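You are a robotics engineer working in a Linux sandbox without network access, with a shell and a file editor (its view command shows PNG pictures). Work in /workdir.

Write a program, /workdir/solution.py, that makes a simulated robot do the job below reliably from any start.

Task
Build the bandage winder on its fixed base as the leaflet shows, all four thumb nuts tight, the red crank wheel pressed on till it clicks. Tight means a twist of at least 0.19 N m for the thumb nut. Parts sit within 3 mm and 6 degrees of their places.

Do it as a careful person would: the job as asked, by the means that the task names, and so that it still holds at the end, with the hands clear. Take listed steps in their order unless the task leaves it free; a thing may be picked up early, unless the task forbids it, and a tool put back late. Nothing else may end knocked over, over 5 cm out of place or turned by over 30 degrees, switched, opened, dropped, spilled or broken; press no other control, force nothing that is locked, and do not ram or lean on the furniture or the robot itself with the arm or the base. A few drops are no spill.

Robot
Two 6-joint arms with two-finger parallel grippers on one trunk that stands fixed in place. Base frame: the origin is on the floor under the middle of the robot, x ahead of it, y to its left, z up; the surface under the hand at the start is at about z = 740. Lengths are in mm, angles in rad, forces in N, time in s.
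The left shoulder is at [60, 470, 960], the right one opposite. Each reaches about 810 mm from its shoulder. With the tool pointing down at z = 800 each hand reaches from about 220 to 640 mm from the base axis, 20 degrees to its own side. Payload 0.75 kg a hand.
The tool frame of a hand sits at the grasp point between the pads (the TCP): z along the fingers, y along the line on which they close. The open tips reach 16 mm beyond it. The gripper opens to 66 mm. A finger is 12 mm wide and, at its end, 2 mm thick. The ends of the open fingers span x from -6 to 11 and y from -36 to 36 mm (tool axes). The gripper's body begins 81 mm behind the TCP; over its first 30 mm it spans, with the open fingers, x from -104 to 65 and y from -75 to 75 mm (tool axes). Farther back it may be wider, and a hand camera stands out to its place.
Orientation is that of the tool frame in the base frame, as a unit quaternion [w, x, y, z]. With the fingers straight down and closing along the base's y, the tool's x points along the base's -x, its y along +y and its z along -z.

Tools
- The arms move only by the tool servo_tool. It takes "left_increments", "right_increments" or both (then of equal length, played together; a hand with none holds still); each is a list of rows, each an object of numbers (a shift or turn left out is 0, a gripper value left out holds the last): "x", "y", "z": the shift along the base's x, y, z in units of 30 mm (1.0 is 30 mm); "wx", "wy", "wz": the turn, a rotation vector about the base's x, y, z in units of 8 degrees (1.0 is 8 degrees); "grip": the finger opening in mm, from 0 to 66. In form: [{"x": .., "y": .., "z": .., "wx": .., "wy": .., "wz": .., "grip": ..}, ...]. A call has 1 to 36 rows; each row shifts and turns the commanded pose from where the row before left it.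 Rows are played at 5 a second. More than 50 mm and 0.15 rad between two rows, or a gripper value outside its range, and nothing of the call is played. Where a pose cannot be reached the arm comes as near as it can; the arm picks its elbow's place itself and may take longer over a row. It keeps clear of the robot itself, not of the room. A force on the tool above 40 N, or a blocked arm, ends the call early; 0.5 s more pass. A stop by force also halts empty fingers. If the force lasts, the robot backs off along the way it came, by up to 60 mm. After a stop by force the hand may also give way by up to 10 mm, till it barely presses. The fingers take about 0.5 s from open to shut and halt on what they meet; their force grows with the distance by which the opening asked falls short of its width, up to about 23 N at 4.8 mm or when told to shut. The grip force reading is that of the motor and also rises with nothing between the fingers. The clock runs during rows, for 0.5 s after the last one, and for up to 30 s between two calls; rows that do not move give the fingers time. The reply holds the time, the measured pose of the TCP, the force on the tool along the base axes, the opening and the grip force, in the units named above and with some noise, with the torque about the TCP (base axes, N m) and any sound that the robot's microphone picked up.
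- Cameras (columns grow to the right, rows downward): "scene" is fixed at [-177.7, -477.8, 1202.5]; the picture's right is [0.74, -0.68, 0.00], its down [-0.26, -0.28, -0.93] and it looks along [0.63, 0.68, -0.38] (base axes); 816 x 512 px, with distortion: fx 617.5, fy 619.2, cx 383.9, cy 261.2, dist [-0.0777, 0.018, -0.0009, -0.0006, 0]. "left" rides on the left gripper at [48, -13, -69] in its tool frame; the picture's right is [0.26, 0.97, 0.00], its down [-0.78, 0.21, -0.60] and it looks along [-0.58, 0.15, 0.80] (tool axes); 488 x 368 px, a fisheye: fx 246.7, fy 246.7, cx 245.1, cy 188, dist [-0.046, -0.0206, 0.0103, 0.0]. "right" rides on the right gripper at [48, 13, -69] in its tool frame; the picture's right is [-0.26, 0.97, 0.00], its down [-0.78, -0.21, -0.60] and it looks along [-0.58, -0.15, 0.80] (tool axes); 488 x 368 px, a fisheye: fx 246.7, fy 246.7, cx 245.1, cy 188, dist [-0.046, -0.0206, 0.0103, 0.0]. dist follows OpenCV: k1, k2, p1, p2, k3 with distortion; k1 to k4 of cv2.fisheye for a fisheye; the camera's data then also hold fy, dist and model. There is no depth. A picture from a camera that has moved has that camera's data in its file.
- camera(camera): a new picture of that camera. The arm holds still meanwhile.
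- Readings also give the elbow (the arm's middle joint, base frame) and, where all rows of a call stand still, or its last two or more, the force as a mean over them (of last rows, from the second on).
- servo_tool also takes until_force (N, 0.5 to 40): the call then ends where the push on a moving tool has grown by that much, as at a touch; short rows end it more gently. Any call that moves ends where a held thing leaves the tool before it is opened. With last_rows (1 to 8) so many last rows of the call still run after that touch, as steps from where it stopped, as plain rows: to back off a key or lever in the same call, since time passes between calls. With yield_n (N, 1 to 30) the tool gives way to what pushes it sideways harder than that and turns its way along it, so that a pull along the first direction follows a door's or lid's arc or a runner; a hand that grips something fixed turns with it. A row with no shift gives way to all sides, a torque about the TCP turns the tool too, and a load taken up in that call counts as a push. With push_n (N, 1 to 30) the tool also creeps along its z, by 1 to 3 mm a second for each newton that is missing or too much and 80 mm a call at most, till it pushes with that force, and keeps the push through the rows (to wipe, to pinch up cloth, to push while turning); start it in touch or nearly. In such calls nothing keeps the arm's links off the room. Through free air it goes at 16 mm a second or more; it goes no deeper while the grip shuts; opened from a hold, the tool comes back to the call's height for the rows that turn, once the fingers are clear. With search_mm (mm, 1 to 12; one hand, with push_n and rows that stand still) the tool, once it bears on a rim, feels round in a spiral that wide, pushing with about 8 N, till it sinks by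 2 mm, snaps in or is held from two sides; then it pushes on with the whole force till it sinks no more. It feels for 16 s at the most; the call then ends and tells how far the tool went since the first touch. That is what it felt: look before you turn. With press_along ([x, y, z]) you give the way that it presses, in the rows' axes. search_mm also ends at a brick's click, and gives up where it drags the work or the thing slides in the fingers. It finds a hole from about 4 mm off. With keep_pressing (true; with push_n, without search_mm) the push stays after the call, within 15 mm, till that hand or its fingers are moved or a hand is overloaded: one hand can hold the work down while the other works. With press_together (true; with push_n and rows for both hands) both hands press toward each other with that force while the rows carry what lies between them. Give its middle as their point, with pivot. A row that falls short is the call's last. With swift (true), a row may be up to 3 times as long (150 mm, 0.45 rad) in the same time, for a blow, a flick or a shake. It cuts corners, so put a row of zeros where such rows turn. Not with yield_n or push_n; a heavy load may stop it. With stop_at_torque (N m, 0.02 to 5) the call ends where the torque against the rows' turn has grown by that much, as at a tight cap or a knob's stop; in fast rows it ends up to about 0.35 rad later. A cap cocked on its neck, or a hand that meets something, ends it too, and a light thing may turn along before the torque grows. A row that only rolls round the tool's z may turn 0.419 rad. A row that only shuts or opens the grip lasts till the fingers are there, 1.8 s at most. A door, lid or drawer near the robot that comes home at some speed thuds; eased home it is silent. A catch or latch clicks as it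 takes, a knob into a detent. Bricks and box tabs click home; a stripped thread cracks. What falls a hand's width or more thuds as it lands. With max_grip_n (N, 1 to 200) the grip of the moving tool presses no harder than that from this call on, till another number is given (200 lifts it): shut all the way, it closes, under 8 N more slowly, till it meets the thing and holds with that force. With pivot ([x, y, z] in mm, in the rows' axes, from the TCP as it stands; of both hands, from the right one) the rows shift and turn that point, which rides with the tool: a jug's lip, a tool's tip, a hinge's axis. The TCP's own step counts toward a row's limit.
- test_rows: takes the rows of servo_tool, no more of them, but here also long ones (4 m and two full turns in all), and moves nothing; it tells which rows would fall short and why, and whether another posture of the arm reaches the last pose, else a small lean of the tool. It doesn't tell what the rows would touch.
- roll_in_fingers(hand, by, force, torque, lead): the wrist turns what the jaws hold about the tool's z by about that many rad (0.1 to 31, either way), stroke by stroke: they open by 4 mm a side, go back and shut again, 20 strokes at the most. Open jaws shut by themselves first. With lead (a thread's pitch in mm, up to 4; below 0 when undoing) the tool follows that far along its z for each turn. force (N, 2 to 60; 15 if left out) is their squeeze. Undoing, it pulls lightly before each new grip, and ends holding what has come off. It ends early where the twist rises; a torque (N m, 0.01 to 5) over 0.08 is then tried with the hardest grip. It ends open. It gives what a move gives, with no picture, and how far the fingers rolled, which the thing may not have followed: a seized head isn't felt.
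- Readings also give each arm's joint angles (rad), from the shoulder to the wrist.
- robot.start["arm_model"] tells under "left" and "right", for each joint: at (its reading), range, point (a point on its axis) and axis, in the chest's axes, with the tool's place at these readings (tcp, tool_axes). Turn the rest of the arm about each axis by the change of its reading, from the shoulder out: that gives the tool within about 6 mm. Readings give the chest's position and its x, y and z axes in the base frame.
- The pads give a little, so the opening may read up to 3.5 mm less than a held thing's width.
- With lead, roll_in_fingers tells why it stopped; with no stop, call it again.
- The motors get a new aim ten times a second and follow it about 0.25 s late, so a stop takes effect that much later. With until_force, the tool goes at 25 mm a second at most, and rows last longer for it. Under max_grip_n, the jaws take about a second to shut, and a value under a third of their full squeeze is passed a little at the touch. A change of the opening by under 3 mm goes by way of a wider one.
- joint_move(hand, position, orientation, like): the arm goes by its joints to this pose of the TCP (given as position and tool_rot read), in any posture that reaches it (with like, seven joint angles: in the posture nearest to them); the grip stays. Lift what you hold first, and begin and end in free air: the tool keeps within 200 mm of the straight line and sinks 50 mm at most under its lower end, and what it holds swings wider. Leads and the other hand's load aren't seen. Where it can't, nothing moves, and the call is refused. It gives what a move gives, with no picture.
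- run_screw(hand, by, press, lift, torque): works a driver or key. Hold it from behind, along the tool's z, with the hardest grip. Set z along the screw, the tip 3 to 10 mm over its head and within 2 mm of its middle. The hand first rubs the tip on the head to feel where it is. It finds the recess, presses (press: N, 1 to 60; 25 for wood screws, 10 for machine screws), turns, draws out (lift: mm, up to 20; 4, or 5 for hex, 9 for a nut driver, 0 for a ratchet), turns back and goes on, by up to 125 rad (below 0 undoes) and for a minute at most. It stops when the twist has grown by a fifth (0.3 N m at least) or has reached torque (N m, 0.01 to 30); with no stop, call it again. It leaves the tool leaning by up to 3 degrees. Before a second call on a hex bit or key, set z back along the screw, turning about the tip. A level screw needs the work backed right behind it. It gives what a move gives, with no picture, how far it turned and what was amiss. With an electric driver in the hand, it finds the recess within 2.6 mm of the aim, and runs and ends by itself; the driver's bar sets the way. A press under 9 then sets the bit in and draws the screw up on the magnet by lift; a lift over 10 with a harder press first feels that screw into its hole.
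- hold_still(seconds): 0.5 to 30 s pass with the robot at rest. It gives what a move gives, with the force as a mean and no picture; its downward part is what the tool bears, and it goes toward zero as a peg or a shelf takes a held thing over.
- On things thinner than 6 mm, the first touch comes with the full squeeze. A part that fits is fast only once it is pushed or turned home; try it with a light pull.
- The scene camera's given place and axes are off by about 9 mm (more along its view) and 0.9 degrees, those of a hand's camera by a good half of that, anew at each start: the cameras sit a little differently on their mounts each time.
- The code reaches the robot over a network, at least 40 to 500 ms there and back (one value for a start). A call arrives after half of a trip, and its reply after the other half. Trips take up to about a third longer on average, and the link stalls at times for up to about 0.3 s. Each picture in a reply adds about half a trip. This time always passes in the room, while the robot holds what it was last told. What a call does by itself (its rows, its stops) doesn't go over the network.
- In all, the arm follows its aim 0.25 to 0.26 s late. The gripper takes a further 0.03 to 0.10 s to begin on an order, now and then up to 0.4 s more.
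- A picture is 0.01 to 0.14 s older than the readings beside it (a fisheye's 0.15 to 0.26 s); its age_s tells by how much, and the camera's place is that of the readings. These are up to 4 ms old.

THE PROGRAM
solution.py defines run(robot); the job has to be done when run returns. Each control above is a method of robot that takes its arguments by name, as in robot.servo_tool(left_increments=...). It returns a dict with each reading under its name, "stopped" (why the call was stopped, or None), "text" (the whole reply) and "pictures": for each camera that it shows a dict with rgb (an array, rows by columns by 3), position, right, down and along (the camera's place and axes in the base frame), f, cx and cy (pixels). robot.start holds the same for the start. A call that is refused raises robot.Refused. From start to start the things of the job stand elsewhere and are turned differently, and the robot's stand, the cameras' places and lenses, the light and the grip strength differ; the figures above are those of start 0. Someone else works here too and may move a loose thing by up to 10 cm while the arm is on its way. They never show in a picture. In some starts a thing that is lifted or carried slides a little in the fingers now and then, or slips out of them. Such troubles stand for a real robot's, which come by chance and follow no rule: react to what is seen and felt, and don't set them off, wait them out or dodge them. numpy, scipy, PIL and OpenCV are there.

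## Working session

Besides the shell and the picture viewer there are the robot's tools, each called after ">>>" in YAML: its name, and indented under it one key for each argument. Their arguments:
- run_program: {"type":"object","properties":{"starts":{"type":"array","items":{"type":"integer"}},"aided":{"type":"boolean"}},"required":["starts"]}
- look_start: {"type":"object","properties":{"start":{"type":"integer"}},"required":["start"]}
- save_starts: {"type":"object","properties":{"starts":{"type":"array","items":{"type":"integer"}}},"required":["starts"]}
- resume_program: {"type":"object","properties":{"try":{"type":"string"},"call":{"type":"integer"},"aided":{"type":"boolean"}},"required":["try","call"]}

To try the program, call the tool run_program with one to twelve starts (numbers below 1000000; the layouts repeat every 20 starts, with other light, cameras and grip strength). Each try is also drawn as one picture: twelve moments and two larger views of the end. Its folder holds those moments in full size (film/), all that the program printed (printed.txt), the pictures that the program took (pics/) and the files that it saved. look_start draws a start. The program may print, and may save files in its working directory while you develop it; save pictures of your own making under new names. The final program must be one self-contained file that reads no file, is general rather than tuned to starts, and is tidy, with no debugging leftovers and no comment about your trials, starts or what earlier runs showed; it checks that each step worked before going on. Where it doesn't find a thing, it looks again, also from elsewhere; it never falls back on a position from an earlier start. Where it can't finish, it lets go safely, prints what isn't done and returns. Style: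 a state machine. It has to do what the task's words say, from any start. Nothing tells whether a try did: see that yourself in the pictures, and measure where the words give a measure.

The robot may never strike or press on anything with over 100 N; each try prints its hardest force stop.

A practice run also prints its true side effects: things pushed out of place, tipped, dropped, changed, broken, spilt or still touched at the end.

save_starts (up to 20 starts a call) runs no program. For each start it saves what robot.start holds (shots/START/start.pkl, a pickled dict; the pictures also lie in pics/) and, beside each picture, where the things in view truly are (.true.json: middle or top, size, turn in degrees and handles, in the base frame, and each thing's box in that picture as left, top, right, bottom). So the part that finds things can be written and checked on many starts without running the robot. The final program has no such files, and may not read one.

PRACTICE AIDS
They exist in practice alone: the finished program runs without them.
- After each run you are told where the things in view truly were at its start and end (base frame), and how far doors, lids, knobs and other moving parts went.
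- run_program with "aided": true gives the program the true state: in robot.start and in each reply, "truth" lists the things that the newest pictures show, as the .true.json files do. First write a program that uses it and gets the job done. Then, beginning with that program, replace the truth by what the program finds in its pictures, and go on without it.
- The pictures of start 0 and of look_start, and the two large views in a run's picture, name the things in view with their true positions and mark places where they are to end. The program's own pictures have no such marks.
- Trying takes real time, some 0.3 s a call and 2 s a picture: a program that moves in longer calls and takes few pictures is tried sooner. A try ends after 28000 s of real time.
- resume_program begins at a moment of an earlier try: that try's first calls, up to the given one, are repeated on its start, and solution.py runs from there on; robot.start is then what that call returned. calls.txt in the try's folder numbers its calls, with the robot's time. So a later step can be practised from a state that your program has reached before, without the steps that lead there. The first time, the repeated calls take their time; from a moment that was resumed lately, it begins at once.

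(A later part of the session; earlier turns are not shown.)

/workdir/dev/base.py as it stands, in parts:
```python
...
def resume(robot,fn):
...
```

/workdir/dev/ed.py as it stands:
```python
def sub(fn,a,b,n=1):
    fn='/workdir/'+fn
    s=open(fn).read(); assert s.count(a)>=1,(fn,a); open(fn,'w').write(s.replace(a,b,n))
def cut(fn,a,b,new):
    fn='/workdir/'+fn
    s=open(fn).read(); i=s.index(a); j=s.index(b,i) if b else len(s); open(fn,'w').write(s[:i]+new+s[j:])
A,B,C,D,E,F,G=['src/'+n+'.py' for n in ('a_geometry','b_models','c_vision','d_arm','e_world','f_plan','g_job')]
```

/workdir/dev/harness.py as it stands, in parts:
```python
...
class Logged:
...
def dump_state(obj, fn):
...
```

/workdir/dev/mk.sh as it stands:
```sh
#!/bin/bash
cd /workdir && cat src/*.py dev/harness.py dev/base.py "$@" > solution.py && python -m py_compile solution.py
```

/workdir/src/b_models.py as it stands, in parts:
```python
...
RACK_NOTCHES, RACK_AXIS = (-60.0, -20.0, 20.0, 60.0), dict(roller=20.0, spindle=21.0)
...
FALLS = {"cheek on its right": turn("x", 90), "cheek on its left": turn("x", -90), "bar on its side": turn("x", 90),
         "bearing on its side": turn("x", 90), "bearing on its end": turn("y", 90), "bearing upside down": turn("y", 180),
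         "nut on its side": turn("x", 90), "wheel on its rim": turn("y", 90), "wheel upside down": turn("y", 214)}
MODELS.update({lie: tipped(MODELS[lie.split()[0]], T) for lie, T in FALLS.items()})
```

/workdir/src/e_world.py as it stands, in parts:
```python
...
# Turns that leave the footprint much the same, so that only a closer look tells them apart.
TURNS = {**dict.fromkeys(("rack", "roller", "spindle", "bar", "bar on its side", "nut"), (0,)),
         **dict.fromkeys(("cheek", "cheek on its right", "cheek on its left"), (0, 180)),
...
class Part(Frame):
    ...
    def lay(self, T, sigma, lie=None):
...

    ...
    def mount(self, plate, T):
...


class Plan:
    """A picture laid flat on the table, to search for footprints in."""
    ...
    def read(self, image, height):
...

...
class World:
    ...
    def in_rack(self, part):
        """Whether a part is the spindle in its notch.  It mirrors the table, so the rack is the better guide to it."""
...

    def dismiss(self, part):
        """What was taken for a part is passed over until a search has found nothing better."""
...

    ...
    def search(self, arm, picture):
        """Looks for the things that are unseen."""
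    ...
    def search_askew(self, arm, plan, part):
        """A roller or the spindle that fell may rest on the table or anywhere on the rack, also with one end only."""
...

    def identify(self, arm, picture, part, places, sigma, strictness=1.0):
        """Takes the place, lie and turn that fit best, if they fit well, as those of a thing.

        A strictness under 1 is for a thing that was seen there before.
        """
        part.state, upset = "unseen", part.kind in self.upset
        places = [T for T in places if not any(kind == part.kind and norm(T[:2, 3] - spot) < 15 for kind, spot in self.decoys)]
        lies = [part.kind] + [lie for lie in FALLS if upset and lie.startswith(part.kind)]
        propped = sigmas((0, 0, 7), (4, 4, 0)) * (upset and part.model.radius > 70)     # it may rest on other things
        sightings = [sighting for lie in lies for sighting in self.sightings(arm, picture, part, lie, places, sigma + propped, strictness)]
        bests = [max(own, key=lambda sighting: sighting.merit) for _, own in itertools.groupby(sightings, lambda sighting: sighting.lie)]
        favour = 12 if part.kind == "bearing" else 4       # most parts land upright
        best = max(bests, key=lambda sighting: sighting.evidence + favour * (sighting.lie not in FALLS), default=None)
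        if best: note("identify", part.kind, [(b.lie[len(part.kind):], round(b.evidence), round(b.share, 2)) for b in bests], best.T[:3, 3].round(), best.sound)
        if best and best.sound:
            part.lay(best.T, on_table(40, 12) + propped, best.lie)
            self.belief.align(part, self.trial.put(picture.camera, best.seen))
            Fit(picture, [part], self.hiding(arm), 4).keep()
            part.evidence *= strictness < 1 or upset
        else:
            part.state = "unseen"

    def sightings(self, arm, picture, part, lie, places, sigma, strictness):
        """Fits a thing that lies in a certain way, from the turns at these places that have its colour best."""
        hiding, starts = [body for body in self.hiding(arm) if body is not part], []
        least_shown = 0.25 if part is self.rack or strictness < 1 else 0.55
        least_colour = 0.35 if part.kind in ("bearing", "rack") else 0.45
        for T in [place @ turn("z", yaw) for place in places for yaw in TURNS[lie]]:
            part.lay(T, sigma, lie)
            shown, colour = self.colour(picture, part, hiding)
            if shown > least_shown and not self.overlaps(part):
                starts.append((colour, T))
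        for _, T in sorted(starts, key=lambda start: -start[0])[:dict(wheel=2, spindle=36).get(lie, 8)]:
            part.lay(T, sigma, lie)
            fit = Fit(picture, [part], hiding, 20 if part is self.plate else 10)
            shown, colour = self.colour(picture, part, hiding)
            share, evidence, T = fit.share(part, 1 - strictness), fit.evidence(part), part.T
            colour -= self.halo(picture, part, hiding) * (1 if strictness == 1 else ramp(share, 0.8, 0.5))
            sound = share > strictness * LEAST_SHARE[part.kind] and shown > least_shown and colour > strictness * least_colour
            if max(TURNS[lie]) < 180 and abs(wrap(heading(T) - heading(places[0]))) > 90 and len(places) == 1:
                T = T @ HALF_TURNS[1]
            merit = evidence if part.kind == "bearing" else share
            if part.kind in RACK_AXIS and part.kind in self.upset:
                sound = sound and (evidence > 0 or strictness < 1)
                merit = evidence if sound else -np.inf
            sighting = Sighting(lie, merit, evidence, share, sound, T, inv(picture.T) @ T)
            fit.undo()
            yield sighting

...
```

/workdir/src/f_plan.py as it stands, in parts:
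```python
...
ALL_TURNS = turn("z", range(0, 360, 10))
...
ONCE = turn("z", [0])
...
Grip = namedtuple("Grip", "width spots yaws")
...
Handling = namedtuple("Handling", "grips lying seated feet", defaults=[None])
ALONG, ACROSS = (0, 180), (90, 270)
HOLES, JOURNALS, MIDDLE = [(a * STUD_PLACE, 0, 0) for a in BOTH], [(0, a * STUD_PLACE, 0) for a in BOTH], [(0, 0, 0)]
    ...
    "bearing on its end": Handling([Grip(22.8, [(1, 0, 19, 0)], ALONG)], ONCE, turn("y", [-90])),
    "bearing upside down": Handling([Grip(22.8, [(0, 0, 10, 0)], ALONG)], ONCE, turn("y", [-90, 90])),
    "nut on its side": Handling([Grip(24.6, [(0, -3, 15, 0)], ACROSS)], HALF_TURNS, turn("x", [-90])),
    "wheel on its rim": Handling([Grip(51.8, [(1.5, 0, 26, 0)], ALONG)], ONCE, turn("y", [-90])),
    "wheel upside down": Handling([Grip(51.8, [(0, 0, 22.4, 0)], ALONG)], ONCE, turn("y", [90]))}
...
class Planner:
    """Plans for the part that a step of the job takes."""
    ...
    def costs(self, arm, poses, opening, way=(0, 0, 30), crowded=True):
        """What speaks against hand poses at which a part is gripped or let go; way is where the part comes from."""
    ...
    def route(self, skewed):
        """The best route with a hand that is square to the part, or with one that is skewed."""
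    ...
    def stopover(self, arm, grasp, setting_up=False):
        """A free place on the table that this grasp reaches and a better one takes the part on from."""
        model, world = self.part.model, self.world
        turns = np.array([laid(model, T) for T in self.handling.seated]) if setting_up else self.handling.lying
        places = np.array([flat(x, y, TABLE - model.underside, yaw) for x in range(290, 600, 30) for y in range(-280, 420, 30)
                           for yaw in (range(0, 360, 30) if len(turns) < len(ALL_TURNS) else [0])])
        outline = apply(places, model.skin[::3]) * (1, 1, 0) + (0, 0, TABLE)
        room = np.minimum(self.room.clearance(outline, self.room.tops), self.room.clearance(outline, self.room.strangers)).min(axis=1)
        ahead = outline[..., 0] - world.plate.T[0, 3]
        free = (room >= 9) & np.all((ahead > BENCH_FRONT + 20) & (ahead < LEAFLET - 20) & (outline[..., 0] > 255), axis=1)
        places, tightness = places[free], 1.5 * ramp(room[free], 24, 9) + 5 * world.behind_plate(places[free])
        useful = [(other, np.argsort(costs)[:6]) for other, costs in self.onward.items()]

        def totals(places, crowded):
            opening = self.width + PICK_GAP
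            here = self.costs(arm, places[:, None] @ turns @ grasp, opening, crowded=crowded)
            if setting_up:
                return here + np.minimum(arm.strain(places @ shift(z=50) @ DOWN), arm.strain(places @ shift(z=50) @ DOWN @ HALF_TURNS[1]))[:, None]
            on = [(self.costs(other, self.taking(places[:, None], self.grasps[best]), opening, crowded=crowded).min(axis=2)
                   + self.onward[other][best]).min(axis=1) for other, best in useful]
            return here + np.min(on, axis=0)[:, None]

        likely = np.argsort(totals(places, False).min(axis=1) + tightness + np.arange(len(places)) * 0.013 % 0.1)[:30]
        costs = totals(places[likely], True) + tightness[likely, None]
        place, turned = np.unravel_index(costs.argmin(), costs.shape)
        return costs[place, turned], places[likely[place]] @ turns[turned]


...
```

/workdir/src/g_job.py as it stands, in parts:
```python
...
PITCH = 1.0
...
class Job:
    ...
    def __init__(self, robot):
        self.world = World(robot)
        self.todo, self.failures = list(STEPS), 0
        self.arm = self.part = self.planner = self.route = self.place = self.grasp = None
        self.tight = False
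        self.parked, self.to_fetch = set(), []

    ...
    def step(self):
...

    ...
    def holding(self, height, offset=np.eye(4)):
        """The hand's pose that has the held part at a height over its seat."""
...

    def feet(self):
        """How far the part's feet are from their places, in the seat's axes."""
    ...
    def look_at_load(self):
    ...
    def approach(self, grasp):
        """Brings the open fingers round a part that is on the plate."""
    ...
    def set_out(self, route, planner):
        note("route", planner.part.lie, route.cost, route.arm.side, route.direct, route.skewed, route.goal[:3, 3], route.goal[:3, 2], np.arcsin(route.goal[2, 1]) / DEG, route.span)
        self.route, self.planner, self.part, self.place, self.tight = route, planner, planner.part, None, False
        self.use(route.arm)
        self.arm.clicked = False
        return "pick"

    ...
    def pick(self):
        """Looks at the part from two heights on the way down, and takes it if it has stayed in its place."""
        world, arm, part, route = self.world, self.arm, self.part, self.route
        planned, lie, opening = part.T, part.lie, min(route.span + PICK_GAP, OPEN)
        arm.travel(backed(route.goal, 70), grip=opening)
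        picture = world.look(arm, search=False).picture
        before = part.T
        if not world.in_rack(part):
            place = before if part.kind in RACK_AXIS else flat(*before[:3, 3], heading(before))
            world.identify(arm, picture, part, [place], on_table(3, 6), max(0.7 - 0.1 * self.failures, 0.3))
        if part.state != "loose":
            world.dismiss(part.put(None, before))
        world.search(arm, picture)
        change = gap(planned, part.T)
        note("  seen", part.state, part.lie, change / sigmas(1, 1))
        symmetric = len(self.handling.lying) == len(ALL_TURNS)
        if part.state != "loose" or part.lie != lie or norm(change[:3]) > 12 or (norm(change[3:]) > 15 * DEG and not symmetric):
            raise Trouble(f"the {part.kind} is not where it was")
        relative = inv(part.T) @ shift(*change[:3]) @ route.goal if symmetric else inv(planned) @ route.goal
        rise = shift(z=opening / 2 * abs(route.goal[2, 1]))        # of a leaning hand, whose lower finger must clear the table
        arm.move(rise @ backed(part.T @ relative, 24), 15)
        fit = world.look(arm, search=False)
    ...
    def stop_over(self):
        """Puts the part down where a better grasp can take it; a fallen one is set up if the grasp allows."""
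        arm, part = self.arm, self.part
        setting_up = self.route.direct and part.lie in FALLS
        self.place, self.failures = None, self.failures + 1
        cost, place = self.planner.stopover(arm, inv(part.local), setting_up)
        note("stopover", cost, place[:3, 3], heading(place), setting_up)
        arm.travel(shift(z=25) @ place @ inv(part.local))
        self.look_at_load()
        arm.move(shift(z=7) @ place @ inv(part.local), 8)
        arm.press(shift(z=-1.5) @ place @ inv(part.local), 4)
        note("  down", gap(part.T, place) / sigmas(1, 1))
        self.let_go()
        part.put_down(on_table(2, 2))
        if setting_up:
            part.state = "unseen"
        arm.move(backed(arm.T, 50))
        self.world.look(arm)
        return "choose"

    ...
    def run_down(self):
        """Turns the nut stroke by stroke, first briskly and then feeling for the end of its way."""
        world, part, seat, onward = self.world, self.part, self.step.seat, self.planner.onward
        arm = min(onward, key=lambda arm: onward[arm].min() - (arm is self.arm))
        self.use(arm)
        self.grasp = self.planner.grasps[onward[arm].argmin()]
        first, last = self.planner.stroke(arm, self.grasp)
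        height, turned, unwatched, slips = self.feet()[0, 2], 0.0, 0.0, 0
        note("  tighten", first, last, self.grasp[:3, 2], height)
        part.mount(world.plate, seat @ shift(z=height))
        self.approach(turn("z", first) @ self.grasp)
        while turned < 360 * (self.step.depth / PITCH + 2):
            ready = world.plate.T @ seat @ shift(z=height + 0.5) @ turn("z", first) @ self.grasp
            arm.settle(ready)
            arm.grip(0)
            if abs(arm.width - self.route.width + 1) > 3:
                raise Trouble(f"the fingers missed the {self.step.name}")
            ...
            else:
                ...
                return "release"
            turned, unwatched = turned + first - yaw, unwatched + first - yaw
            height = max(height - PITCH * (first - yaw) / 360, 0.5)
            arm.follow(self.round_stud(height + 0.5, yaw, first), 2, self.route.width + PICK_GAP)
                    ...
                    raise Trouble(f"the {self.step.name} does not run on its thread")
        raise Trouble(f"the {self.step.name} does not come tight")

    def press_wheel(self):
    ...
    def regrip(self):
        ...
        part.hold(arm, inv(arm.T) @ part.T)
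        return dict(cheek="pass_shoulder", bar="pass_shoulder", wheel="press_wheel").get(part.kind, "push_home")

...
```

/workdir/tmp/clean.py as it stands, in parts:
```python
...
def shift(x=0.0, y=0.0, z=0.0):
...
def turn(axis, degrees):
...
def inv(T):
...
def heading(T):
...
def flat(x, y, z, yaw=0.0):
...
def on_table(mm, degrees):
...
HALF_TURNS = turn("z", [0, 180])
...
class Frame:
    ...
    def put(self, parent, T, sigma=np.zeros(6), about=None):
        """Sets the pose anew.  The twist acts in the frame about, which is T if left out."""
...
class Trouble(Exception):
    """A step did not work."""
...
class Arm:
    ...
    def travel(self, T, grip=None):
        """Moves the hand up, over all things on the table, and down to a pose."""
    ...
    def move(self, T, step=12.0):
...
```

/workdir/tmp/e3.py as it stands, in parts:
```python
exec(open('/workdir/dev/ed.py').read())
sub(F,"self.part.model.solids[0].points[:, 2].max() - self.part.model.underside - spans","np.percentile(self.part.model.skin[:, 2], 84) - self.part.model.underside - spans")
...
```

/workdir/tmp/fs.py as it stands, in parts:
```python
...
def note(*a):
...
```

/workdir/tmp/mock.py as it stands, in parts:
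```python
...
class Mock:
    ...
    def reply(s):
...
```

>>> run_program:
  starts: [9,11,15]
  aided: true

```text
start 9: the program ran to its end; ended at 3402 s after 1760 calls; force stops 0; side effects: none; picture: runs/022_start9/film.png
truly, at the start (base frame, mm): winder cheek middle [506.0, -96.0, 768.0], turned -106.0 degrees; brass bearing middle [359.0, 8.0, 750.0], turned -20.0 degrees; clamp bar middle [327.0, -143.0, 746.0], turned -166.0 degrees; winder cheek middle [580.0, -180.0, 768.0], turned -75.0 degrees; brass bearing middle [318.0, 450.0, 750.0], turned 149.0 degrees; clamp bar middle [442.0, -320.0, 746.0], turned 48.0 degrees; guide roller middle [321.0, 309.0, 760.0], turned 7.0 degrees; guide roller middle [361.0, 314.0, 760.0], turned 7.0 degrees; guide roller middle [400.0, 319.0, 760.0], turned 7.0 degrees; winder spindle middle [441.0, 314.0, 761.0], turned 7.0 degrees; thumb nut middle [371.0, 191.0, 748.0], turned 163.0 degrees; thumb nut middle [302.0, -6.0, 748.0], turned -73.0 degrees; thumb nut middle [318.0, -300.0, 748.0], turned 26.0 degrees; thumb nut middle [431.0, -176.0, 748.0], turned -153.0 degrees; crank wheel middle [398.0, 458.0, 762.0], turned -100.0 degrees; notched rest middle [381.0, 317.0, 751.0], turned -83.0 degrees
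truly, at the end (base frame, mm): winder cheek middle [491.0, 0.0, 786.0], turned -90.0 degrees; brass bearing middle [528.0, -1.0, 804.0], turned 90.0 degrees; clamp bar middle [394.0, -157.0, 746.0], turned -170.0 degrees; winder cheek middle [490.0, 140.0, 786.0], turned -90.0 degrees; brass bearing middle [528.0, 140.0, 804.0], turned -90.0 degrees; clamp bar middle [491.0, 0.0, 820.0], turned 90.0 degrees; guide roller middle [443.0, 68.0, 804.0], turned -180.0 degrees; guide roller middle [466.0, 69.0, 786.0], turned -180.0 degrees; guide roller middle [490.0, 68.0, 804.0], turned -180.0 degrees; winder spindle middle [574.0, 316.0, 749.0], turned -2.0 degrees; thumb nut middle [560.0, 0.0, 834.0], turned 78.0 degrees; thumb nut middle [302.0, -6.0, 748.0], turned -73.0 degrees; thumb nut middle [318.0, -300.0, 748.0], turned 26.0 degrees; thumb nut middle [431.0, -176.0, 748.0], turned -153.0 degrees; crank wheel middle [398.0, 458.0, 762.0], turned -100.0 degrees; solution cup middle [380.0, -435.0, 758.0], turned -90.0 degrees
Trouble in pick at 897: the spindle is not where it was
Trouble in pick at 916: the spindle is not where it was
Trouble in pick at 955: the spindle is not where it was
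Trouble in pick at 989: the spindle is not where it was
GIVE UP spindle
Trouble in pick at 1018: the bar is not where it was
Trouble in run_down at 1282: the far right nut does not come tight
Trouble in run_down at 2340: the far right nut does not come tight
Not done: far right nut.

start 11: the program ran to its end; ended at 3291 s after 1886 calls; force stops 0; side effects: none; picture: runs/022_start11/film.png
truly, at the start (base frame, mm): winder cheek middle [570.0, -16.0, 768.0], turned 83.0 degrees; brass bearing middle [287.0, 217.0, 750.0], turned -172.0 degrees; clamp bar middle [526.0, -171.0, 746.0], turned 72.0 degrees; winder cheek middle [445.0, -92.0, 768.0], turned -90.0 degrees; brass bearing middle [312.0, 96.0, 750.0], turned -11.0 degrees; clamp bar middle [354.0, -260.0, 746.0], turned 97.0 degrees; guide roller middle [467.0, 322.0, 760.0], turned 20.0 degrees; guide roller middle [505.0, 336.0, 760.0], turned 20.0 degrees; guide roller middle [542.0, 350.0, 760.0], turned 20.0 degrees; winder spindle middle [583.0, 354.0, 761.0], turned 20.0 degrees; thumb nut middle [324.0, 39.0, 748.0], turned -39.0 degrees; thumb nut middle [384.0, -180.0, 748.0], turned 23.0 degrees; thumb nut middle [544.0, -258.0, 748.0], turned -48.0 degrees; thumb nut middle [330.0, -103.0, 748.0], turned 25.0 degrees; crank wheel middle [529.0, 498.0, 762.0], turned 97.0 degrees; notched rest middle [524.0, 343.0, 751.0], turned -70.0 degrees
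truly, at the end (base frame, mm): winder cheek middle [490.0, 50.0, 786.0], turned -90.0 degrees; brass bearing middle [527.0, 49.0, 804.0], turned 90.0 degrees; clamp bar middle [491.0, 50.0, 820.0], turned -90.0 degrees; winder cheek middle [490.0, 190.0, 786.0], turned -90.0 degrees; brass bearing middle [528.0, 190.0, 804.0], turned -90.0 degrees; clamp bar middle [354.0, -260.0, 746.0], turned 97.0 degrees; guide roller middle [491.0, 119.0, 804.0], turned -180.0 degrees; guide roller middle [443.0, 119.0, 804.0], turned 0.0 degrees; guide roller middle [467.0, 120.0, 786.0], turned 0.0 degrees; winder spindle middle [528.0, 109.0, 807.0], turned 0.0 degrees; thumb nut middle [560.0, 49.0, 834.0], turned 163.0 degrees; thumb nut middle [384.0, -180.0, 748.0], turned 23.0 degrees; thumb nut middle [544.0, -258.0, 748.0], turned -48.0 degrees; thumb nut middle [330.0, -103.0, 748.0], turned 25.0 degrees; crank wheel middle [529.0, 498.0, 762.0], turned 97.0 degrees; solution cup middle [380.0, -385.0, 758.0], turned -90.0 degrees
Trouble in pick at 304: the left arm stopped in row 8 (left hand): the held thing le
Trouble in run_down at 1042: the far right nut does not come tight
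Trouble in run_down at 1790: the far right nut does not come tight
Trouble in run_down at 2538: the far right nut does not come tight
Not done: far right nut.

start 15: the program ran to its end; ended at 2657 s after 1433 calls; force stops 0; side effects: none; picture: runs/022_start15/film.png
truly, at the start (base frame, mm): winder cheek middle [405.0, -25.0, 768.0], turned 87.0 degrees; brass bearing middle [689.0, 289.0, 750.0], turned -164.0 degrees; clamp bar middle [577.0, -146.0, 746.0], turned -85.0 degrees; winder cheek middle [548.0, -65.0, 768.0], turned 91.0 degrees; brass bearing middle [645.0, 120.0, 750.0], turned -58.0 degrees; clamp bar middle [521.0, -200.0, 746.0], turned -90.0 degrees; guide roller middle [426.0, 374.0, 760.0], turned -13.0 degrees; guide roller middle [465.0, 365.0, 760.0], turned -13.0 degrees; guide roller middle [504.0, 357.0, 760.0], turned -13.0 degrees; winder spindle middle [541.0, 338.0, 761.0], turned -13.0 degrees; thumb nut middle [595.0, -297.0, 748.0], turned -38.0 degrees; thumb nut middle [339.0, -215.0, 748.0], turned 78.0 degrees; thumb nut middle [366.0, 124.0, 748.0], turned -34.0 degrees; thumb nut middle [374.0, -140.0, 748.0], turned -156.0 degrees; crank wheel middle [307.0, 444.0, 762.0], turned -127.0 degrees; notched rest middle [485.0, 361.0, 751.0], turned -103.0 degrees
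truly, at the end (base frame, mm): winder cheek middle [490.0, 190.0, 786.0], turned -90.0 degrees; brass bearing middle [527.0, 50.0, 804.0], turned 90.0 degrees; clamp bar middle [577.0, -146.0, 746.0], turned -85.0 degrees; winder cheek middle [490.0, 50.0, 786.0], turned -90.0 degrees; brass bearing middle [527.0, 190.0, 804.0], turned -90.0 degrees; clamp bar middle [491.0, 50.0, 820.0], turned 90.0 degrees; guide roller middle [443.0, 119.0, 804.0], turned -180.0 degrees; guide roller middle [467.0, 120.0, 786.0], turned -180.0 degrees; guide roller middle [491.0, 120.0, 804.0], turned 0.0 degrees; winder spindle middle [548.0, 340.0, 764.0], turned 160.0 degrees; thumb nut middle [595.0, -297.0, 748.0], turned -38.0 degrees; thumb nut middle [339.0, -215.0, 748.0], turned 78.0 degrees; thumb nut middle [560.0, 50.0, 834.0], turned -120.0 degrees; thumb nut middle [374.0, -140.0, 748.0], turned -156.0 degrees; crank wheel middle [307.0, 444.0, 762.0], turned -127.0 degrees; solution cup middle [380.0, -385.0, 758.0], turned -90.0 degrees
Trouble in pick at 410: the left arm stopped in row 8 (left hand): the held thing le
Trouble in pick at 841: the spindle is not where it was
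Trouble in choose at 864: no grasp reaches a spindle
Trouble in pick at 892: the spindle is not where it was
Trouble in pick at 920: the spindle is not where it was
GIVE UP spindle
Trouble in run_down at 1219: the far right nut does not come tight
Trouble in run_down at 1948: the far right nut does not come tight
Not done: far right nut.
```

```bash
cd /workdir; for s in 11 15; do echo == $s; n=$(grep -m1 "nut fake" runs/022_start$s/notes.txt | sed 's/^\[\([0-9]*\)\].*/\1/'); awk -v a=$n '{n=substr($1,2,length($1)-2)+0; if(n>=a) print}' runs/022_start$s/notes.txt | grep -vE "identify|step|hover|load|orient|  at |near|seen" | cut -c1-150 | sed -n '12,52p'; done
```

```text
== 11
[419]   look 0.9 0.91 22.4 
[421]   down [ 0.27  0.36 -0.28  0.04  0.19 -0.1 ]
[425] FLIP nut 1.0 True
[425] route nut 2.65 left True False [380.47 261.76 761.42] [-0.19 -0.53 -0.83] 0.0 24.6
[425] STATE pick far right nut 993 229
[432]   width 22.9 19.9
[433] STATE carry far right nut 1012 231
[433]   seating 1.87
[436]   look 0.91 0.79 22.8 [-0.04 -0.35 34.1 ]
[436] STATE insert far right nut 1021 233
[438]   look 0.92 0.85 22.8 [ 0.94  0.91 20.24]
[440]   down [-0.74  0.24  2.63] [ 3.4 -3.7  2.5]
[441]   look 0.93 0.92 22.8 [-0.67  0.24  2.61]
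[441] STATE start_nut far right nut 1032 237
[441]   yaws 10.0 10 -90
[442] STATE release far right nut 1038 237
[444] STATE check far right nut 1042 238
[445]   mounted 0.83 0.67 [ 0.13 -0.2   1.05]
[445] STATE run_down far right nut 1042 240
[445]   tighten 10 -90 [ 0.56  0.   -0.83] 1.05
[459]   stroke 100 False 1.05 -0.3 22.6 [-15.4   8.7   1.6] [ 0.   -0.11  0.09]
[470]   stroke 100 False 0.77 -0.45 23.3 [-13.6   9.1   0.5] [-0.05 -0.13  0.1 ]
[481]   stroke 100 False 0.5 0.55 24.0 [-14.    7.3   0.8] [ 0.01 -0.16  0.11]
[492]   stroke 100 False 0.5 -0.48 23.8 [-14.4   8.2  -0.1] [-0.01 -0.16  0.09]
[494]   nut 0.88 [0.57 0.08 0.54] 0.5
[504]   stroke 100 False 0.54 0.43 22.8 [-14.1   8.2   1.7] [ 0.   -0.1   0.03]
[515]   stroke 100 False 0.5 -0.62 22.9 [-13.7   7.6   0.3] [ 0.01 -0.17  0.1 ]
[526]   stroke 100 False 0.5 1.09 23.7 [-13.6   8.4   0.5] [-0.07 -0.09  0.05]
[537]   stroke 100 False 0.5 -0.94 23.9 [-14.2   8.7   0.9] [-0.04 -0.12  0.1 ]
[539]   nut 0.86 [ 0.59 -0.19  0.52] 0.5
[549]   stroke 100 False 0.52 0.51 23.3 [-14.5   8.7   1. ] [ 0.02 -0.16  0.12]
[560]   stroke 100 False 0.5 -1.17 22.7 [-14.    7.8   1. ] [ 0.01 -0.18  0.1 ]
[571]   stroke 100 False 0.5 -1.07 23.2 [-14.1   8.3   0.5] [-0.01 -0.14  0.09]
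[582]   stroke 100 False 0.5 0.24 23.6 [-14.    7.3   1.3] [-0.02 -0.13  0.09]
[584]   nut 0.87 [ 0.34 -0.63  0.62] 0.5
[594]   stroke 100 False 0.62 -0.44 23.8 [-13.4   8.2   1.3] [-0.03 -0.15  0.11]
[605]   stroke 100 False 0.5 -0.48 23.3 [-14.3   8.8   0.7] [ 0.01 -0.16  0.11]
[616]   stroke 100 False 0.5 -0.02 22.4 [-14.4   7.8   1.5] [-0.02 -0.16  0.1 ]
[627]   stroke 100 False 0.5 -0.35 23.7 [-13.8   7.4   1.3] [ 0.04 -0.14  0.1 ]
[629]   nut 0.87 [ 0.46 -0.    0.63] 0.5
[639]   stroke 100 False 0.63 -0.39 24.1 [-14.9   9.5   2.4] [ 0.01 -0.14  0.11]
== 15
[445]   look 0.98 0.57 21.9 
[447]   down [ 0.02  0.19  0.69 -0.16 -0.05 -0.01]
[451] FLIP nut on its side 0.91 False
[451] route nut on its side 1.21 right True False [356.12 -51.54 760.05] [-0.33  0.57 -0.75] 0.0 24.6
[459]   width 22.3 28.1
[460] stopover 0.24 [283.89   0.59 747.88] 30.0 True
[463]   look 0.95 0.55 22.3 
[465]   down [-1.04 -1.49 -0.47 -0.51  0.14  0.04]
[469] FLIP nut 0.97 True
[469] route nut 2.82 left True False [293.06  -6.77 761.42] [-0.44 -0.35 -0.83] 0.0 24.6
[471] STATE pick far right nut 1170 288
[479]   width 23.3 27.8
[480] STATE carry far right nut 1189 289
[480]   seating 1.95
[483]   look 0.88 0.79 22.9 [ 0.98 -1.79 33.39]
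[483] STATE insert far right nut 1199 292
[485]   look 0.9 0.89 22.9 [-0.23 -1.44 21.17]
[488]   down [0.1  0.38 4.86] [-4.3  3.8  2.4]
[489]   look 0.88 0.87 22.7 [0.07 0.34 4.86]
[489] STATE start_nut far right nut 1209 295
[489]   yaws 10.0 10 -90
[490] STATE release far right nut 1215 295
[492] STATE check far right nut 1219 295
[493]   mounted 0.89 0.81 [-0.27  0.12  0.37]
[493] STATE run_down far right nut 1219 297
[493]   tighten 10 -90 [ 0.56  0.   -0.83] 0.37
[507]   stroke 100 False 0.37 -0.95 23.8 [-14.2   8.6   2.8] [ 0.02 -0.15  0.14]
[518]   stroke 100 False 0.5 -0.82 23.5 [-15.2   7.8   0.7] [ 0.01 -0.21  0.09]
[529]   stroke 100 False 0.5 0.09 23.4 [-13.8   8.3   1. ] [-0.03 -0.18  0.11]
[540]   stroke 100 False 0.5 -0.89 22.4 [-16.3  10.    1.8] [ 0.03 -0.12  0.07]
[542]   nut 0.97 [0.78 0.67 0.74] 0.5
[552]   stroke 100 False 0.74 -1.36 23.0 [-11.    6.2   1. ] [ 0.01 -0.17  0.09]
[563]   stroke 100 False 0.5 -0.2 24.0 [-13.2   6.7   0.5] [ 0.01 -0.21  0.09]
[574]   stroke 100 False 0.5 0.89 23.9 [-13.6   7.5   0. ] [-0.1  -0.08  0.1 ]
[585]   stroke 100 False 0.5 1.21 22.6 [-15.5   8.    0.8] [-0.02 -0.11  0.08]
[587]   nut 0.97 [0.51 0.42 0.84] 0.5
[597]   stroke 100 False 0.84 0.86 22.6 [-14.2   7.6   0.6] [ 0.   -0.13  0.13]
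[608]   stroke 100 False 0.56 1.15 22.5 [-16.5   9.5   0.4] [-0.01 -0.12  0.12]
[619]   stroke 100 False 0.5 0.61 23.6 [-14.9   9.4   1.1] [-0.06 -0.13  0.07]
[630]   stroke 100 False 0.5 -0.42 23.9 [-17.8  10.4   3. ] [ 0.05 -0.1   0.07]
[632]   nut 0.96 [0.84 0.73 0.53] 0.5
```

```bash
cd /workdir && for s in 9 15 11; do echo == $s; awk '/STATE choose spindle/{f=1} /right clamp bar/{f=0} f' runs/022_start$s/notes.txt | grep -E "FAULT|TROUBLE|identify spin|seen|near|width|route|mounted" | tr -d "[]()'," | cut -c1-120 | head -48; done
```

```text
== 9
282 route spindle 0.91 left True False 439.44 323.44 771.19  0.02 -0.17 -0.98 0.0 14.6
284   seen loose spindle -0.04 -0.1   0.    0.    0.    0.01
286   near 0.7  0.59 -0.25  0.38 -0.34 -0.14  0.14
289   width 14.2 33.4
290 FAULT spindle 90
293 TROUBLE dropped on purpose
296 identify spindle  -36 0.06 424. 433. 749. False
298 identify spindle  26 0.64 464. 323. 757. True
298 route spindle 0.9 left True False 464.61 325.28 766.69 -0.07 -0.3  -0.95 -0.07 14.6
300 identify spindle  45 0.69 465. 323. 756. True
300   seen loose spindle  0.71 -0.43 -1.12  1.13  2.43 -0.35
302   near 0.68 -2.6   0.86  0.47  0.56  0.75  0.05
305   width 13.1 32.6
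306 FAULT spindle 90
309 TROUBLE dropped on purpose
312 identify spindle  10 0.54 574. 310. 749. True
312 route spindle 0.97 left True False 573.62 314.54 757.92 -0.03 -0.46 -0.89 -0.17 14.6
314 identify spindle  9 0.45 574. 311. 750. True
314   seen loose spindle  1.01 -0.75  0.14  0.93 -0.48 -0.55
316   near 0.48 -0.58  1.54 -0.97 -0.4  -0.44 -0.08
319   width 12.9 32.6
320 FAULT spindle 40
323 TROUBLE dropped on purpose
326 identify spindle  -38 0.08 562. 365. 763. False
328 identify spindle  -35 0.0 282. 303. 761. False
330 identify spindle  -6 0.12 559. 332. 762. False
333 identify spindle  -24 0.02 342. 391. 748. False
335 identify spindle  -18 0.05 324. 390. 747. False
337 identify spindle  20 0.73 558. 318. 762. True
337 route spindle 0.9 left True False 558.06 316.92 772.82 -0.02 -0.19 -0.98 0.27 14.6
339 identify spindle  -20 0.27 563. 320. 748. True
339   seen loose spindle   4.87   4.28 -15.24  -3.1    0.57  -2.83
339 TROUBLE the spindle is not where it was
342 route spindle 0.9 left True False 562.97 321.73 757.54 -0.04 -0.24 -0.97 0.49 14.6
344 identify spindle  -47 0.19 563. 320. 745. False
344 identify spindle  -21 0.0 550. 604. 762. False
344   seen unseen spindle -161.58   -3.34   13.59    4.06   -0.53   14.95
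344 TROUBLE the spindle is not where it was
347 identify spindle  -16 0.0 550. 598. 768. False
349 identify spindle  10 0.07 566. 335. 749. False
352 identify spindle  4 0.4 710. 275. 761. True
352 route spindle 4.02 left True False 705.63 279.42 767.17  0.43 -0.51 -0.74 24.19 14.6
355 identify spindle  -64 0.05 709. 275. 766. False
355 identify spindle  28 0.55 568. 295. 751. True
355   seen loose spindle -136.65   20.83   -6.2     5.99    4.22  -77.81
355 TROUBLE the spindle is not where it was
358 route spindle 0.97 left True False 568.11 289.15 762.12 -0.06 -0.45 -0.89 -1.03 14.6
361 identify spindle  -43 0.17 568. 293. 751. True
== 15
307 route spindle 0.63 left True False 542.58 353.99 771.19 -0.04 -0.17 -0.98 0.0 14.6
309   seen loose spindle  0.08 -0.02  0.    0.    0.   -0.04
311   near 0.49  0.12  0.26 -1.71  0.02  0.2   0.02
314   width 14.3 28.2
315 FAULT spindle 90
318 TROUBLE dropped on purpose
321 identify spindle  -1 0.12 530. 330. 759. False
323 identify spindle  23 0.68 543. 358. 760. True
323 route spindle 0.64 left True False 542.92 359.34 771.14 -0.04 -0.17 -0.98 -0.04 14.6
325 identify spindle  43 0.68 540. 360. 764. True
325   seen loose spindle -2.84  1.81  3.56 -3.25 -0.32 -1.59
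327   near 0.78  1.32  1.65 -0.11 -0.59 -0.65 -0.18
330   width 14.4 28.1
331 FAULT spindle 40
334 TROUBLE dropped on purpose
337 identify spindle  42 0.69 551. 357. 764. True
337 route spindle 0.63 left True False 550.82 358.22 774.6  -0.03 -0.13 -0.99 -0.01 14.6
339 identify spindle  51 0.51 551. 358. 764. True
339   seen loose spindle -0.16  0.24 -0.23 -0.1  -0.39  0.06
341   near 0.71 -0.    0.78  1.3   0.03 -0.28  0.11
344   width 13.2 27.5
345 FAULT spindle 40
348 TROUBLE dropped on purpose
351 identify spindle  -14 0.08 546. 338. 759. False
353 identify spindle  8 0.42 533. 281. 753. True
353 route spindle 1.41 left True False 524.03 255.11 765.26 -0.06 -0.16 -0.99 0.03 14.6
356 identify spindle  -28 0.04 535. 280. 754. False
356 identify spindle  -9 0.28 787. 164. 751. False
356   seen unseen spindle 218.05 -95.55   5.46  -8.37  -3.45  84.59
356 TROUBLE the spindle is not where it was
359 identify spindle  4 0.45 782. 172. 762. True
359 TROUBLE no grasp reaches a spindle
362 identify spindle  2 0.36 767. 183. 768. False
365 identify spindle  7 0.5 547. 335. 772. True
365 route spindle 0.63 left True False 546.79 333.89 783.78  0.06  0.19 -0.98 0.05 14.6
368 identify spindle  -46 0.19 545. 334. 772. True
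368   seen loose spindle -2.02 -1.01 -2.03 -1.42  0.54  1.03
370   near 0.0  1.55 -0.77  0.97 -0.02 -0.25 -0.02
370 TROUBLE the spindle is not where it was
373 route spindle 0.64 left True False 544.89 333.12 781.75  0.05  0.17 -0.98 -0.06 14.6
375 identify spindle  -43 0.21 545. 334. 771. True
375   seen loose spindle  0.37  0.38 -0.1  -1.37  0.4   0.78
377   near 0.0 -0.76 -0.38  0.72 -0.08  0.2   0.08
377 TROUBLE the spindle is not where it was
== 11
283 route spindle 0.62 left True False 574.06 366.46 771.19  0.06 -0.16 -0.98 0.0 14.6
286   seen loose spindle -0.1   0.19  0.    0.    0.   -0.03
288   near 0.74 -0.86 -0.12 -1.14  0.26  0.06 -0.22
291   width 14.7 19.6
292 FAULT spindle 40
295 TROUBLE dropped on purpose
298 identify spindle  13 0.41 576. 365. 762. True
298 route spindle 0.6 left True False 576.44 364.23 772.21  0.06 -0.18 -0.98 0.18 14.6
300 identify spindle  13 0.26 577. 363. 760. True
300   seen loose spindle -0.02 -0.57 -1.9  -1.78  1.23  0.24
302   near 0.63 -0.75 -0.22 -1.3   1.17  0.72 -0.01
305   width 12.9 19.8
306 FAULT spindle 90
309 TROUBLE dropped on purpose
312 identify spindle  56 0.88 547. 368. 764. True
312 route spindle 0.65 left True False 547.13 368.22 774.56  0.05 -0.14 -0.99 -0.05 14.6
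314 identify spindle  58 0.68 547. 368. 766. True
314   seen loose spindle -0.28  0.65  1.99 -1.63 -3.09  0.13
316   near 0.83 -1.89  0.39 -2.59  0.17 -0.3  -0.28
319   width 14.7 19.6
320 FAULT spindle 40
323 TROUBLE dropped on purpose
326 identify spindle  32 0.58 549. 390. 765. True
326 route spindle 0.65 left True False 549.72 390.36 774.45  0.08 -0.19 -0.98 -0.26 14.6
328 identify spindle  64 0.56 551. 388. 767. True
328   seen loose spindle  1.22 -1.66  3.94  0.05 -2.37  0.38
330   near 0.85 -0.47 -0.11 -1.05  0.15 -0.38 -0.08
333   width 13.8 19.7
348   mounted 0.78 0.84  0.15 -0.76 -0.13  0.6  -0.76 -1.12
```

```bash
cd /workdir && python - <<'E'
import glob,re,numpy as np
v=[];first=[]
for f in sorted(glob.glob('runs/019_*/notes.txt')+glob.glob('runs/020_*/notes.txt')):
    t=0
    for l in open(f):
        if ' route ' in l: t=0
        m=re.search(r'stroke (\S+) ',l)
        if m: t+=float(m[1])
        m=re.search(r'tighten .*\] (\S+)$',l)
        if m: (first if t==0 else v).append(float(m[1])+t/360)
        m=re.search(r'  nut \S+ \[(.*)\]',l)
        if m: v.append(float(m[1].split()[2])+t/360)
print(len(first),np.percentile(first,[0,5,50,95,100]).round(1),len(v),np.percentile(v,[0,1,5,50,95,100]).round(1))
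E
grep -E "tighten|  nut |  down" runs/022_start9/notes.txt | tail -n +12 | grep -A3 -m1 -B1 tighten | cut -c1-100
python - <<'E'
exec(open('/workdir/dev/ed.py').read())
sub(B,'''         "nut on its side": turn("x", 90), "wheel on its rim": turn("y", 90), "wheel upside down": turn("y", 214)}
''','''         "nut on its side": turn("x", 90), "nut upside down": turn("x", 180),
         "wheel on its rim": turn("y", 90), "wheel upside down": turn("y", 214)}
HALFWAY = {"bearing upside down": "bearing on its end", "nut upside down": "nut on its side"}     # in being set up
''')
sub(E,'''"bar on its side", "nut"), (0,))''','''"bar on its side", "nut", "nut upside down"), (0,))''')
sub(F,'''[(0, 0, 10, 0)], ALONG)], ONCE, turn("y", [-90, 90])),
    "nut on its side": Handling([Grip(24.6, [(0, -3, 15, 0)], ACROSS)], HALF_TURNS, turn("x", [-90])),
''','''[(0, 0, 10, 0)], ALONG)], HALF_TURNS, turn("y", [-90])),
    "nut on its side": Handling([Grip(24.6, [(0, -3, 15, 0)], ACROSS)], ONCE, turn("x", [-90])),
    "nut upside down": Handling([Grip(24.6, [(0, 0, 11, 0)], ACROSS)], ALL_TURNS, turn("x", [-90]), MIDDLE),
''')
sub(F,'''        """A free place on the table that this grasp reaches and a better one takes the part on from."""''',
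'''        """A free place on the table that this grasp reaches and a better one takes the part on from.

        Tells its cost, the place, and the turn that the part is given there.
        """''')
sub(F,"        return costs[place, turned], places[likely[place]] @ turns[turned]","        return costs[place, turned], places[likely[place]], turns[turned]")
sub(E,'''        part.state, upset = "unseen", part.kind in self.upset
''','''        part.state, upset, expected = "unseen", part.kind in self.upset, part.lie if strictness < 1 else part.kind
''')
sub(E,'''        favour = 12 if part.kind == "bearing" else 4       # most parts land upright
        best = max(bests, key=lambda sighting: sighting.evidence + favour * (sighting.lie not in FALLS), default=None)''',
'''        favour = 12 if part.kind == "bearing" else 4
        best = max(bests, key=lambda sighting: sighting.evidence + favour * (sighting.lie == expected), default=None)''')
sub(E,"sound = sound and (evidence > 0 or strictness < 1)","sound = sound and evidence > 5 * strictness")
sub(E,'''    def identify(self''','''    def confirm(self, arm, picture, part, strictness):
        """Fits a part afresh in a near picture; what is not there after all is dismissed."""
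        before, is_rod = part.T, part.kind in RACK_AXIS
        self.identify(arm, picture, part, [before if is_rod else flat(*before[:3, 3], heading(before))], on_table(3, 6), strictness)
        if part.state != "loose" and is_rod and part.kind in self.upset:
            self.search_askew(arm, Plan(picture), part.put(None, before))
        if part.state != "loose":
            self.dismiss(part.put(None, before))

    def identify(self''')
cut(G,'''        before = part.T
        if not world.in_rack(part):''','''        world.search(arm, picture)
        change''','''        if not world.in_rack(part):
            world.confirm(arm, picture, part, max(0.7 - 0.1 * self.failures, 0.3))
''')
cut(G,'''        self.place, self.failures = None, self.failures + 1
''','''        arm.travel(shift(z=25) @ place''','''        self.place, self.failures = None, self.failures + 0.5
        _, spot, turned = self.planner.stopover(arm, inv(part.local), setting_up)
        place = spot @ turned
        note("stopover", place[:3, 3], heading(place), setting_up)
''')
sub(G,'''        if setting_up:
            part.state = "unseen"
''','''        if setting_up and part.lie in HALFWAY:
            part.lay(spot, on_table(4, 8), HALFWAY[part.lie])
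        elif setting_up:
            part.state = "unseen"
''')
sub(G,'''        self.tight = False
        self.parked''','''        self.tight, self.turned = False, 0.0
        self.parked''')
sub(G,'''        self.route, self.planner, self.part, self.place, self.tight = route, planner, planner.part, None, False
''','''        self.route, self.planner, self.part = route, planner, planner.part
        self.place, self.tight, self.turned = None, False, 0.0
''')
sub(G,'''        while turned < 360 * (self.step.depth / PITCH + 2):
''','''        while self.step.depth - 5 < height + PITCH * self.turned / 360 and turned < 360 * (self.step.depth / PITCH + 2):
''')
sub(G,'''            turned, unwatched = turned + first - yaw, unwatched + first - yaw
''','''            self.turned, turned, unwatched = (angle + first - yaw for angle in (self.turned, turned, unwatched))
''')
sub(G,'''        raise Trouble(f"the {self.step.name} does not come tight")
''','''        self.place, self.grasp = self.step.seat, turn("z", first) @ self.grasp
        part.mount(world.plate, self.place @ shift(z=height))
        return "regrip"

    def lift_off(self):
        """A nut that slides down its stud or never comes tight is upside down, and is taken off to be turned over."""
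        arm, part = self.arm, self.part
        self.failures += 1
        arm.move(self.holding(self.step.depth + 15), 4)
        self.look_at_load()
        part.lie = "nut upside down"
        self.world.upset.add(part.kind)
        self.route, self.planner = self.route._replace(direct=False), Planner(self.world, part, self.step)
        return "stop_over"
''')
sub(G,'''        part.mount(world.plate, seat @ shift(z=height))
        self.approach(turn("z", first)''','''        part.mount(world.plate, seat @ shift(z=height))
        self.approach(turn("z", first)''')
sub(G,'''        return dict(cheek="pass_shoulder", bar="pass_shoulder", wheel="press_wheel").get(part.kind, "push_home")''','''        return dict(cheek="pass_shoulder", bar="pass_shoulder", nut="lift_off", wheel="press_wheel").get(part.kind, "push_home")''')
E
cat > dev/x22.py <<'E'
def run(robot):
    try:
        r,job=resume(robot,'022_start11/state_0445_run_down.pkl'); job.turned=0.0; job.failures=0; state='run_down'; t0=robot.start['time']; tried=0
        while state:
            now=max(a.reply['time'] for a in job.world.arms)
            note('STATE',state,job.failures,round(now)); dump_state(job,f'state_{Logged.count:04d}_{state}.pkl')
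            tried+=state=='run_down'
            if tried==2: print('height after the first turn',job.feet()[0,2]); break
            try: state=getattr(job,state)()
            except (Trouble,robot.Refused) as e:
                note('TROUBLE',e); print(f'Trouble in {state} at {round(now)}: {str(e)[:100]}'); job.failures+=1; state='recover'
            if job.failures>7 or now>t0+500: break
    except Exception: note(_tb.format_exc()); print(_tb.format_exc()[-400:])
E
ls runs/022_start11 | grep -E "state_044"; grep -n "^445\|^ *445" runs/022_start11/calls.txt; dev/mk.sh dev/x22.py
```

```text
66 [5.1 5.5 6.2 7.5 7.9] 360 [5.2 5.6 5.8 6.3 7.9 9.3]
[466]   down [ 0.58 -0.41  4.87] [-5.7  5.7  2.7]
[471]   tighten 180 140 [-0.72  0.   -0.69] 0.79
[524]   nut 0.65 [-0.34 -0.17  1.17] 0.5
[573]   nut 0.69 [0.11 0.17 1.13] 0.5
[622]   nut 0.65 [0.07 0.39 1.51] 0.5
state_0441_start_nut.pkl
state_0442_release.pkl
state_0444_check.pkl
state_0445_run_down.pkl
445:445 1041.9 s camera
```

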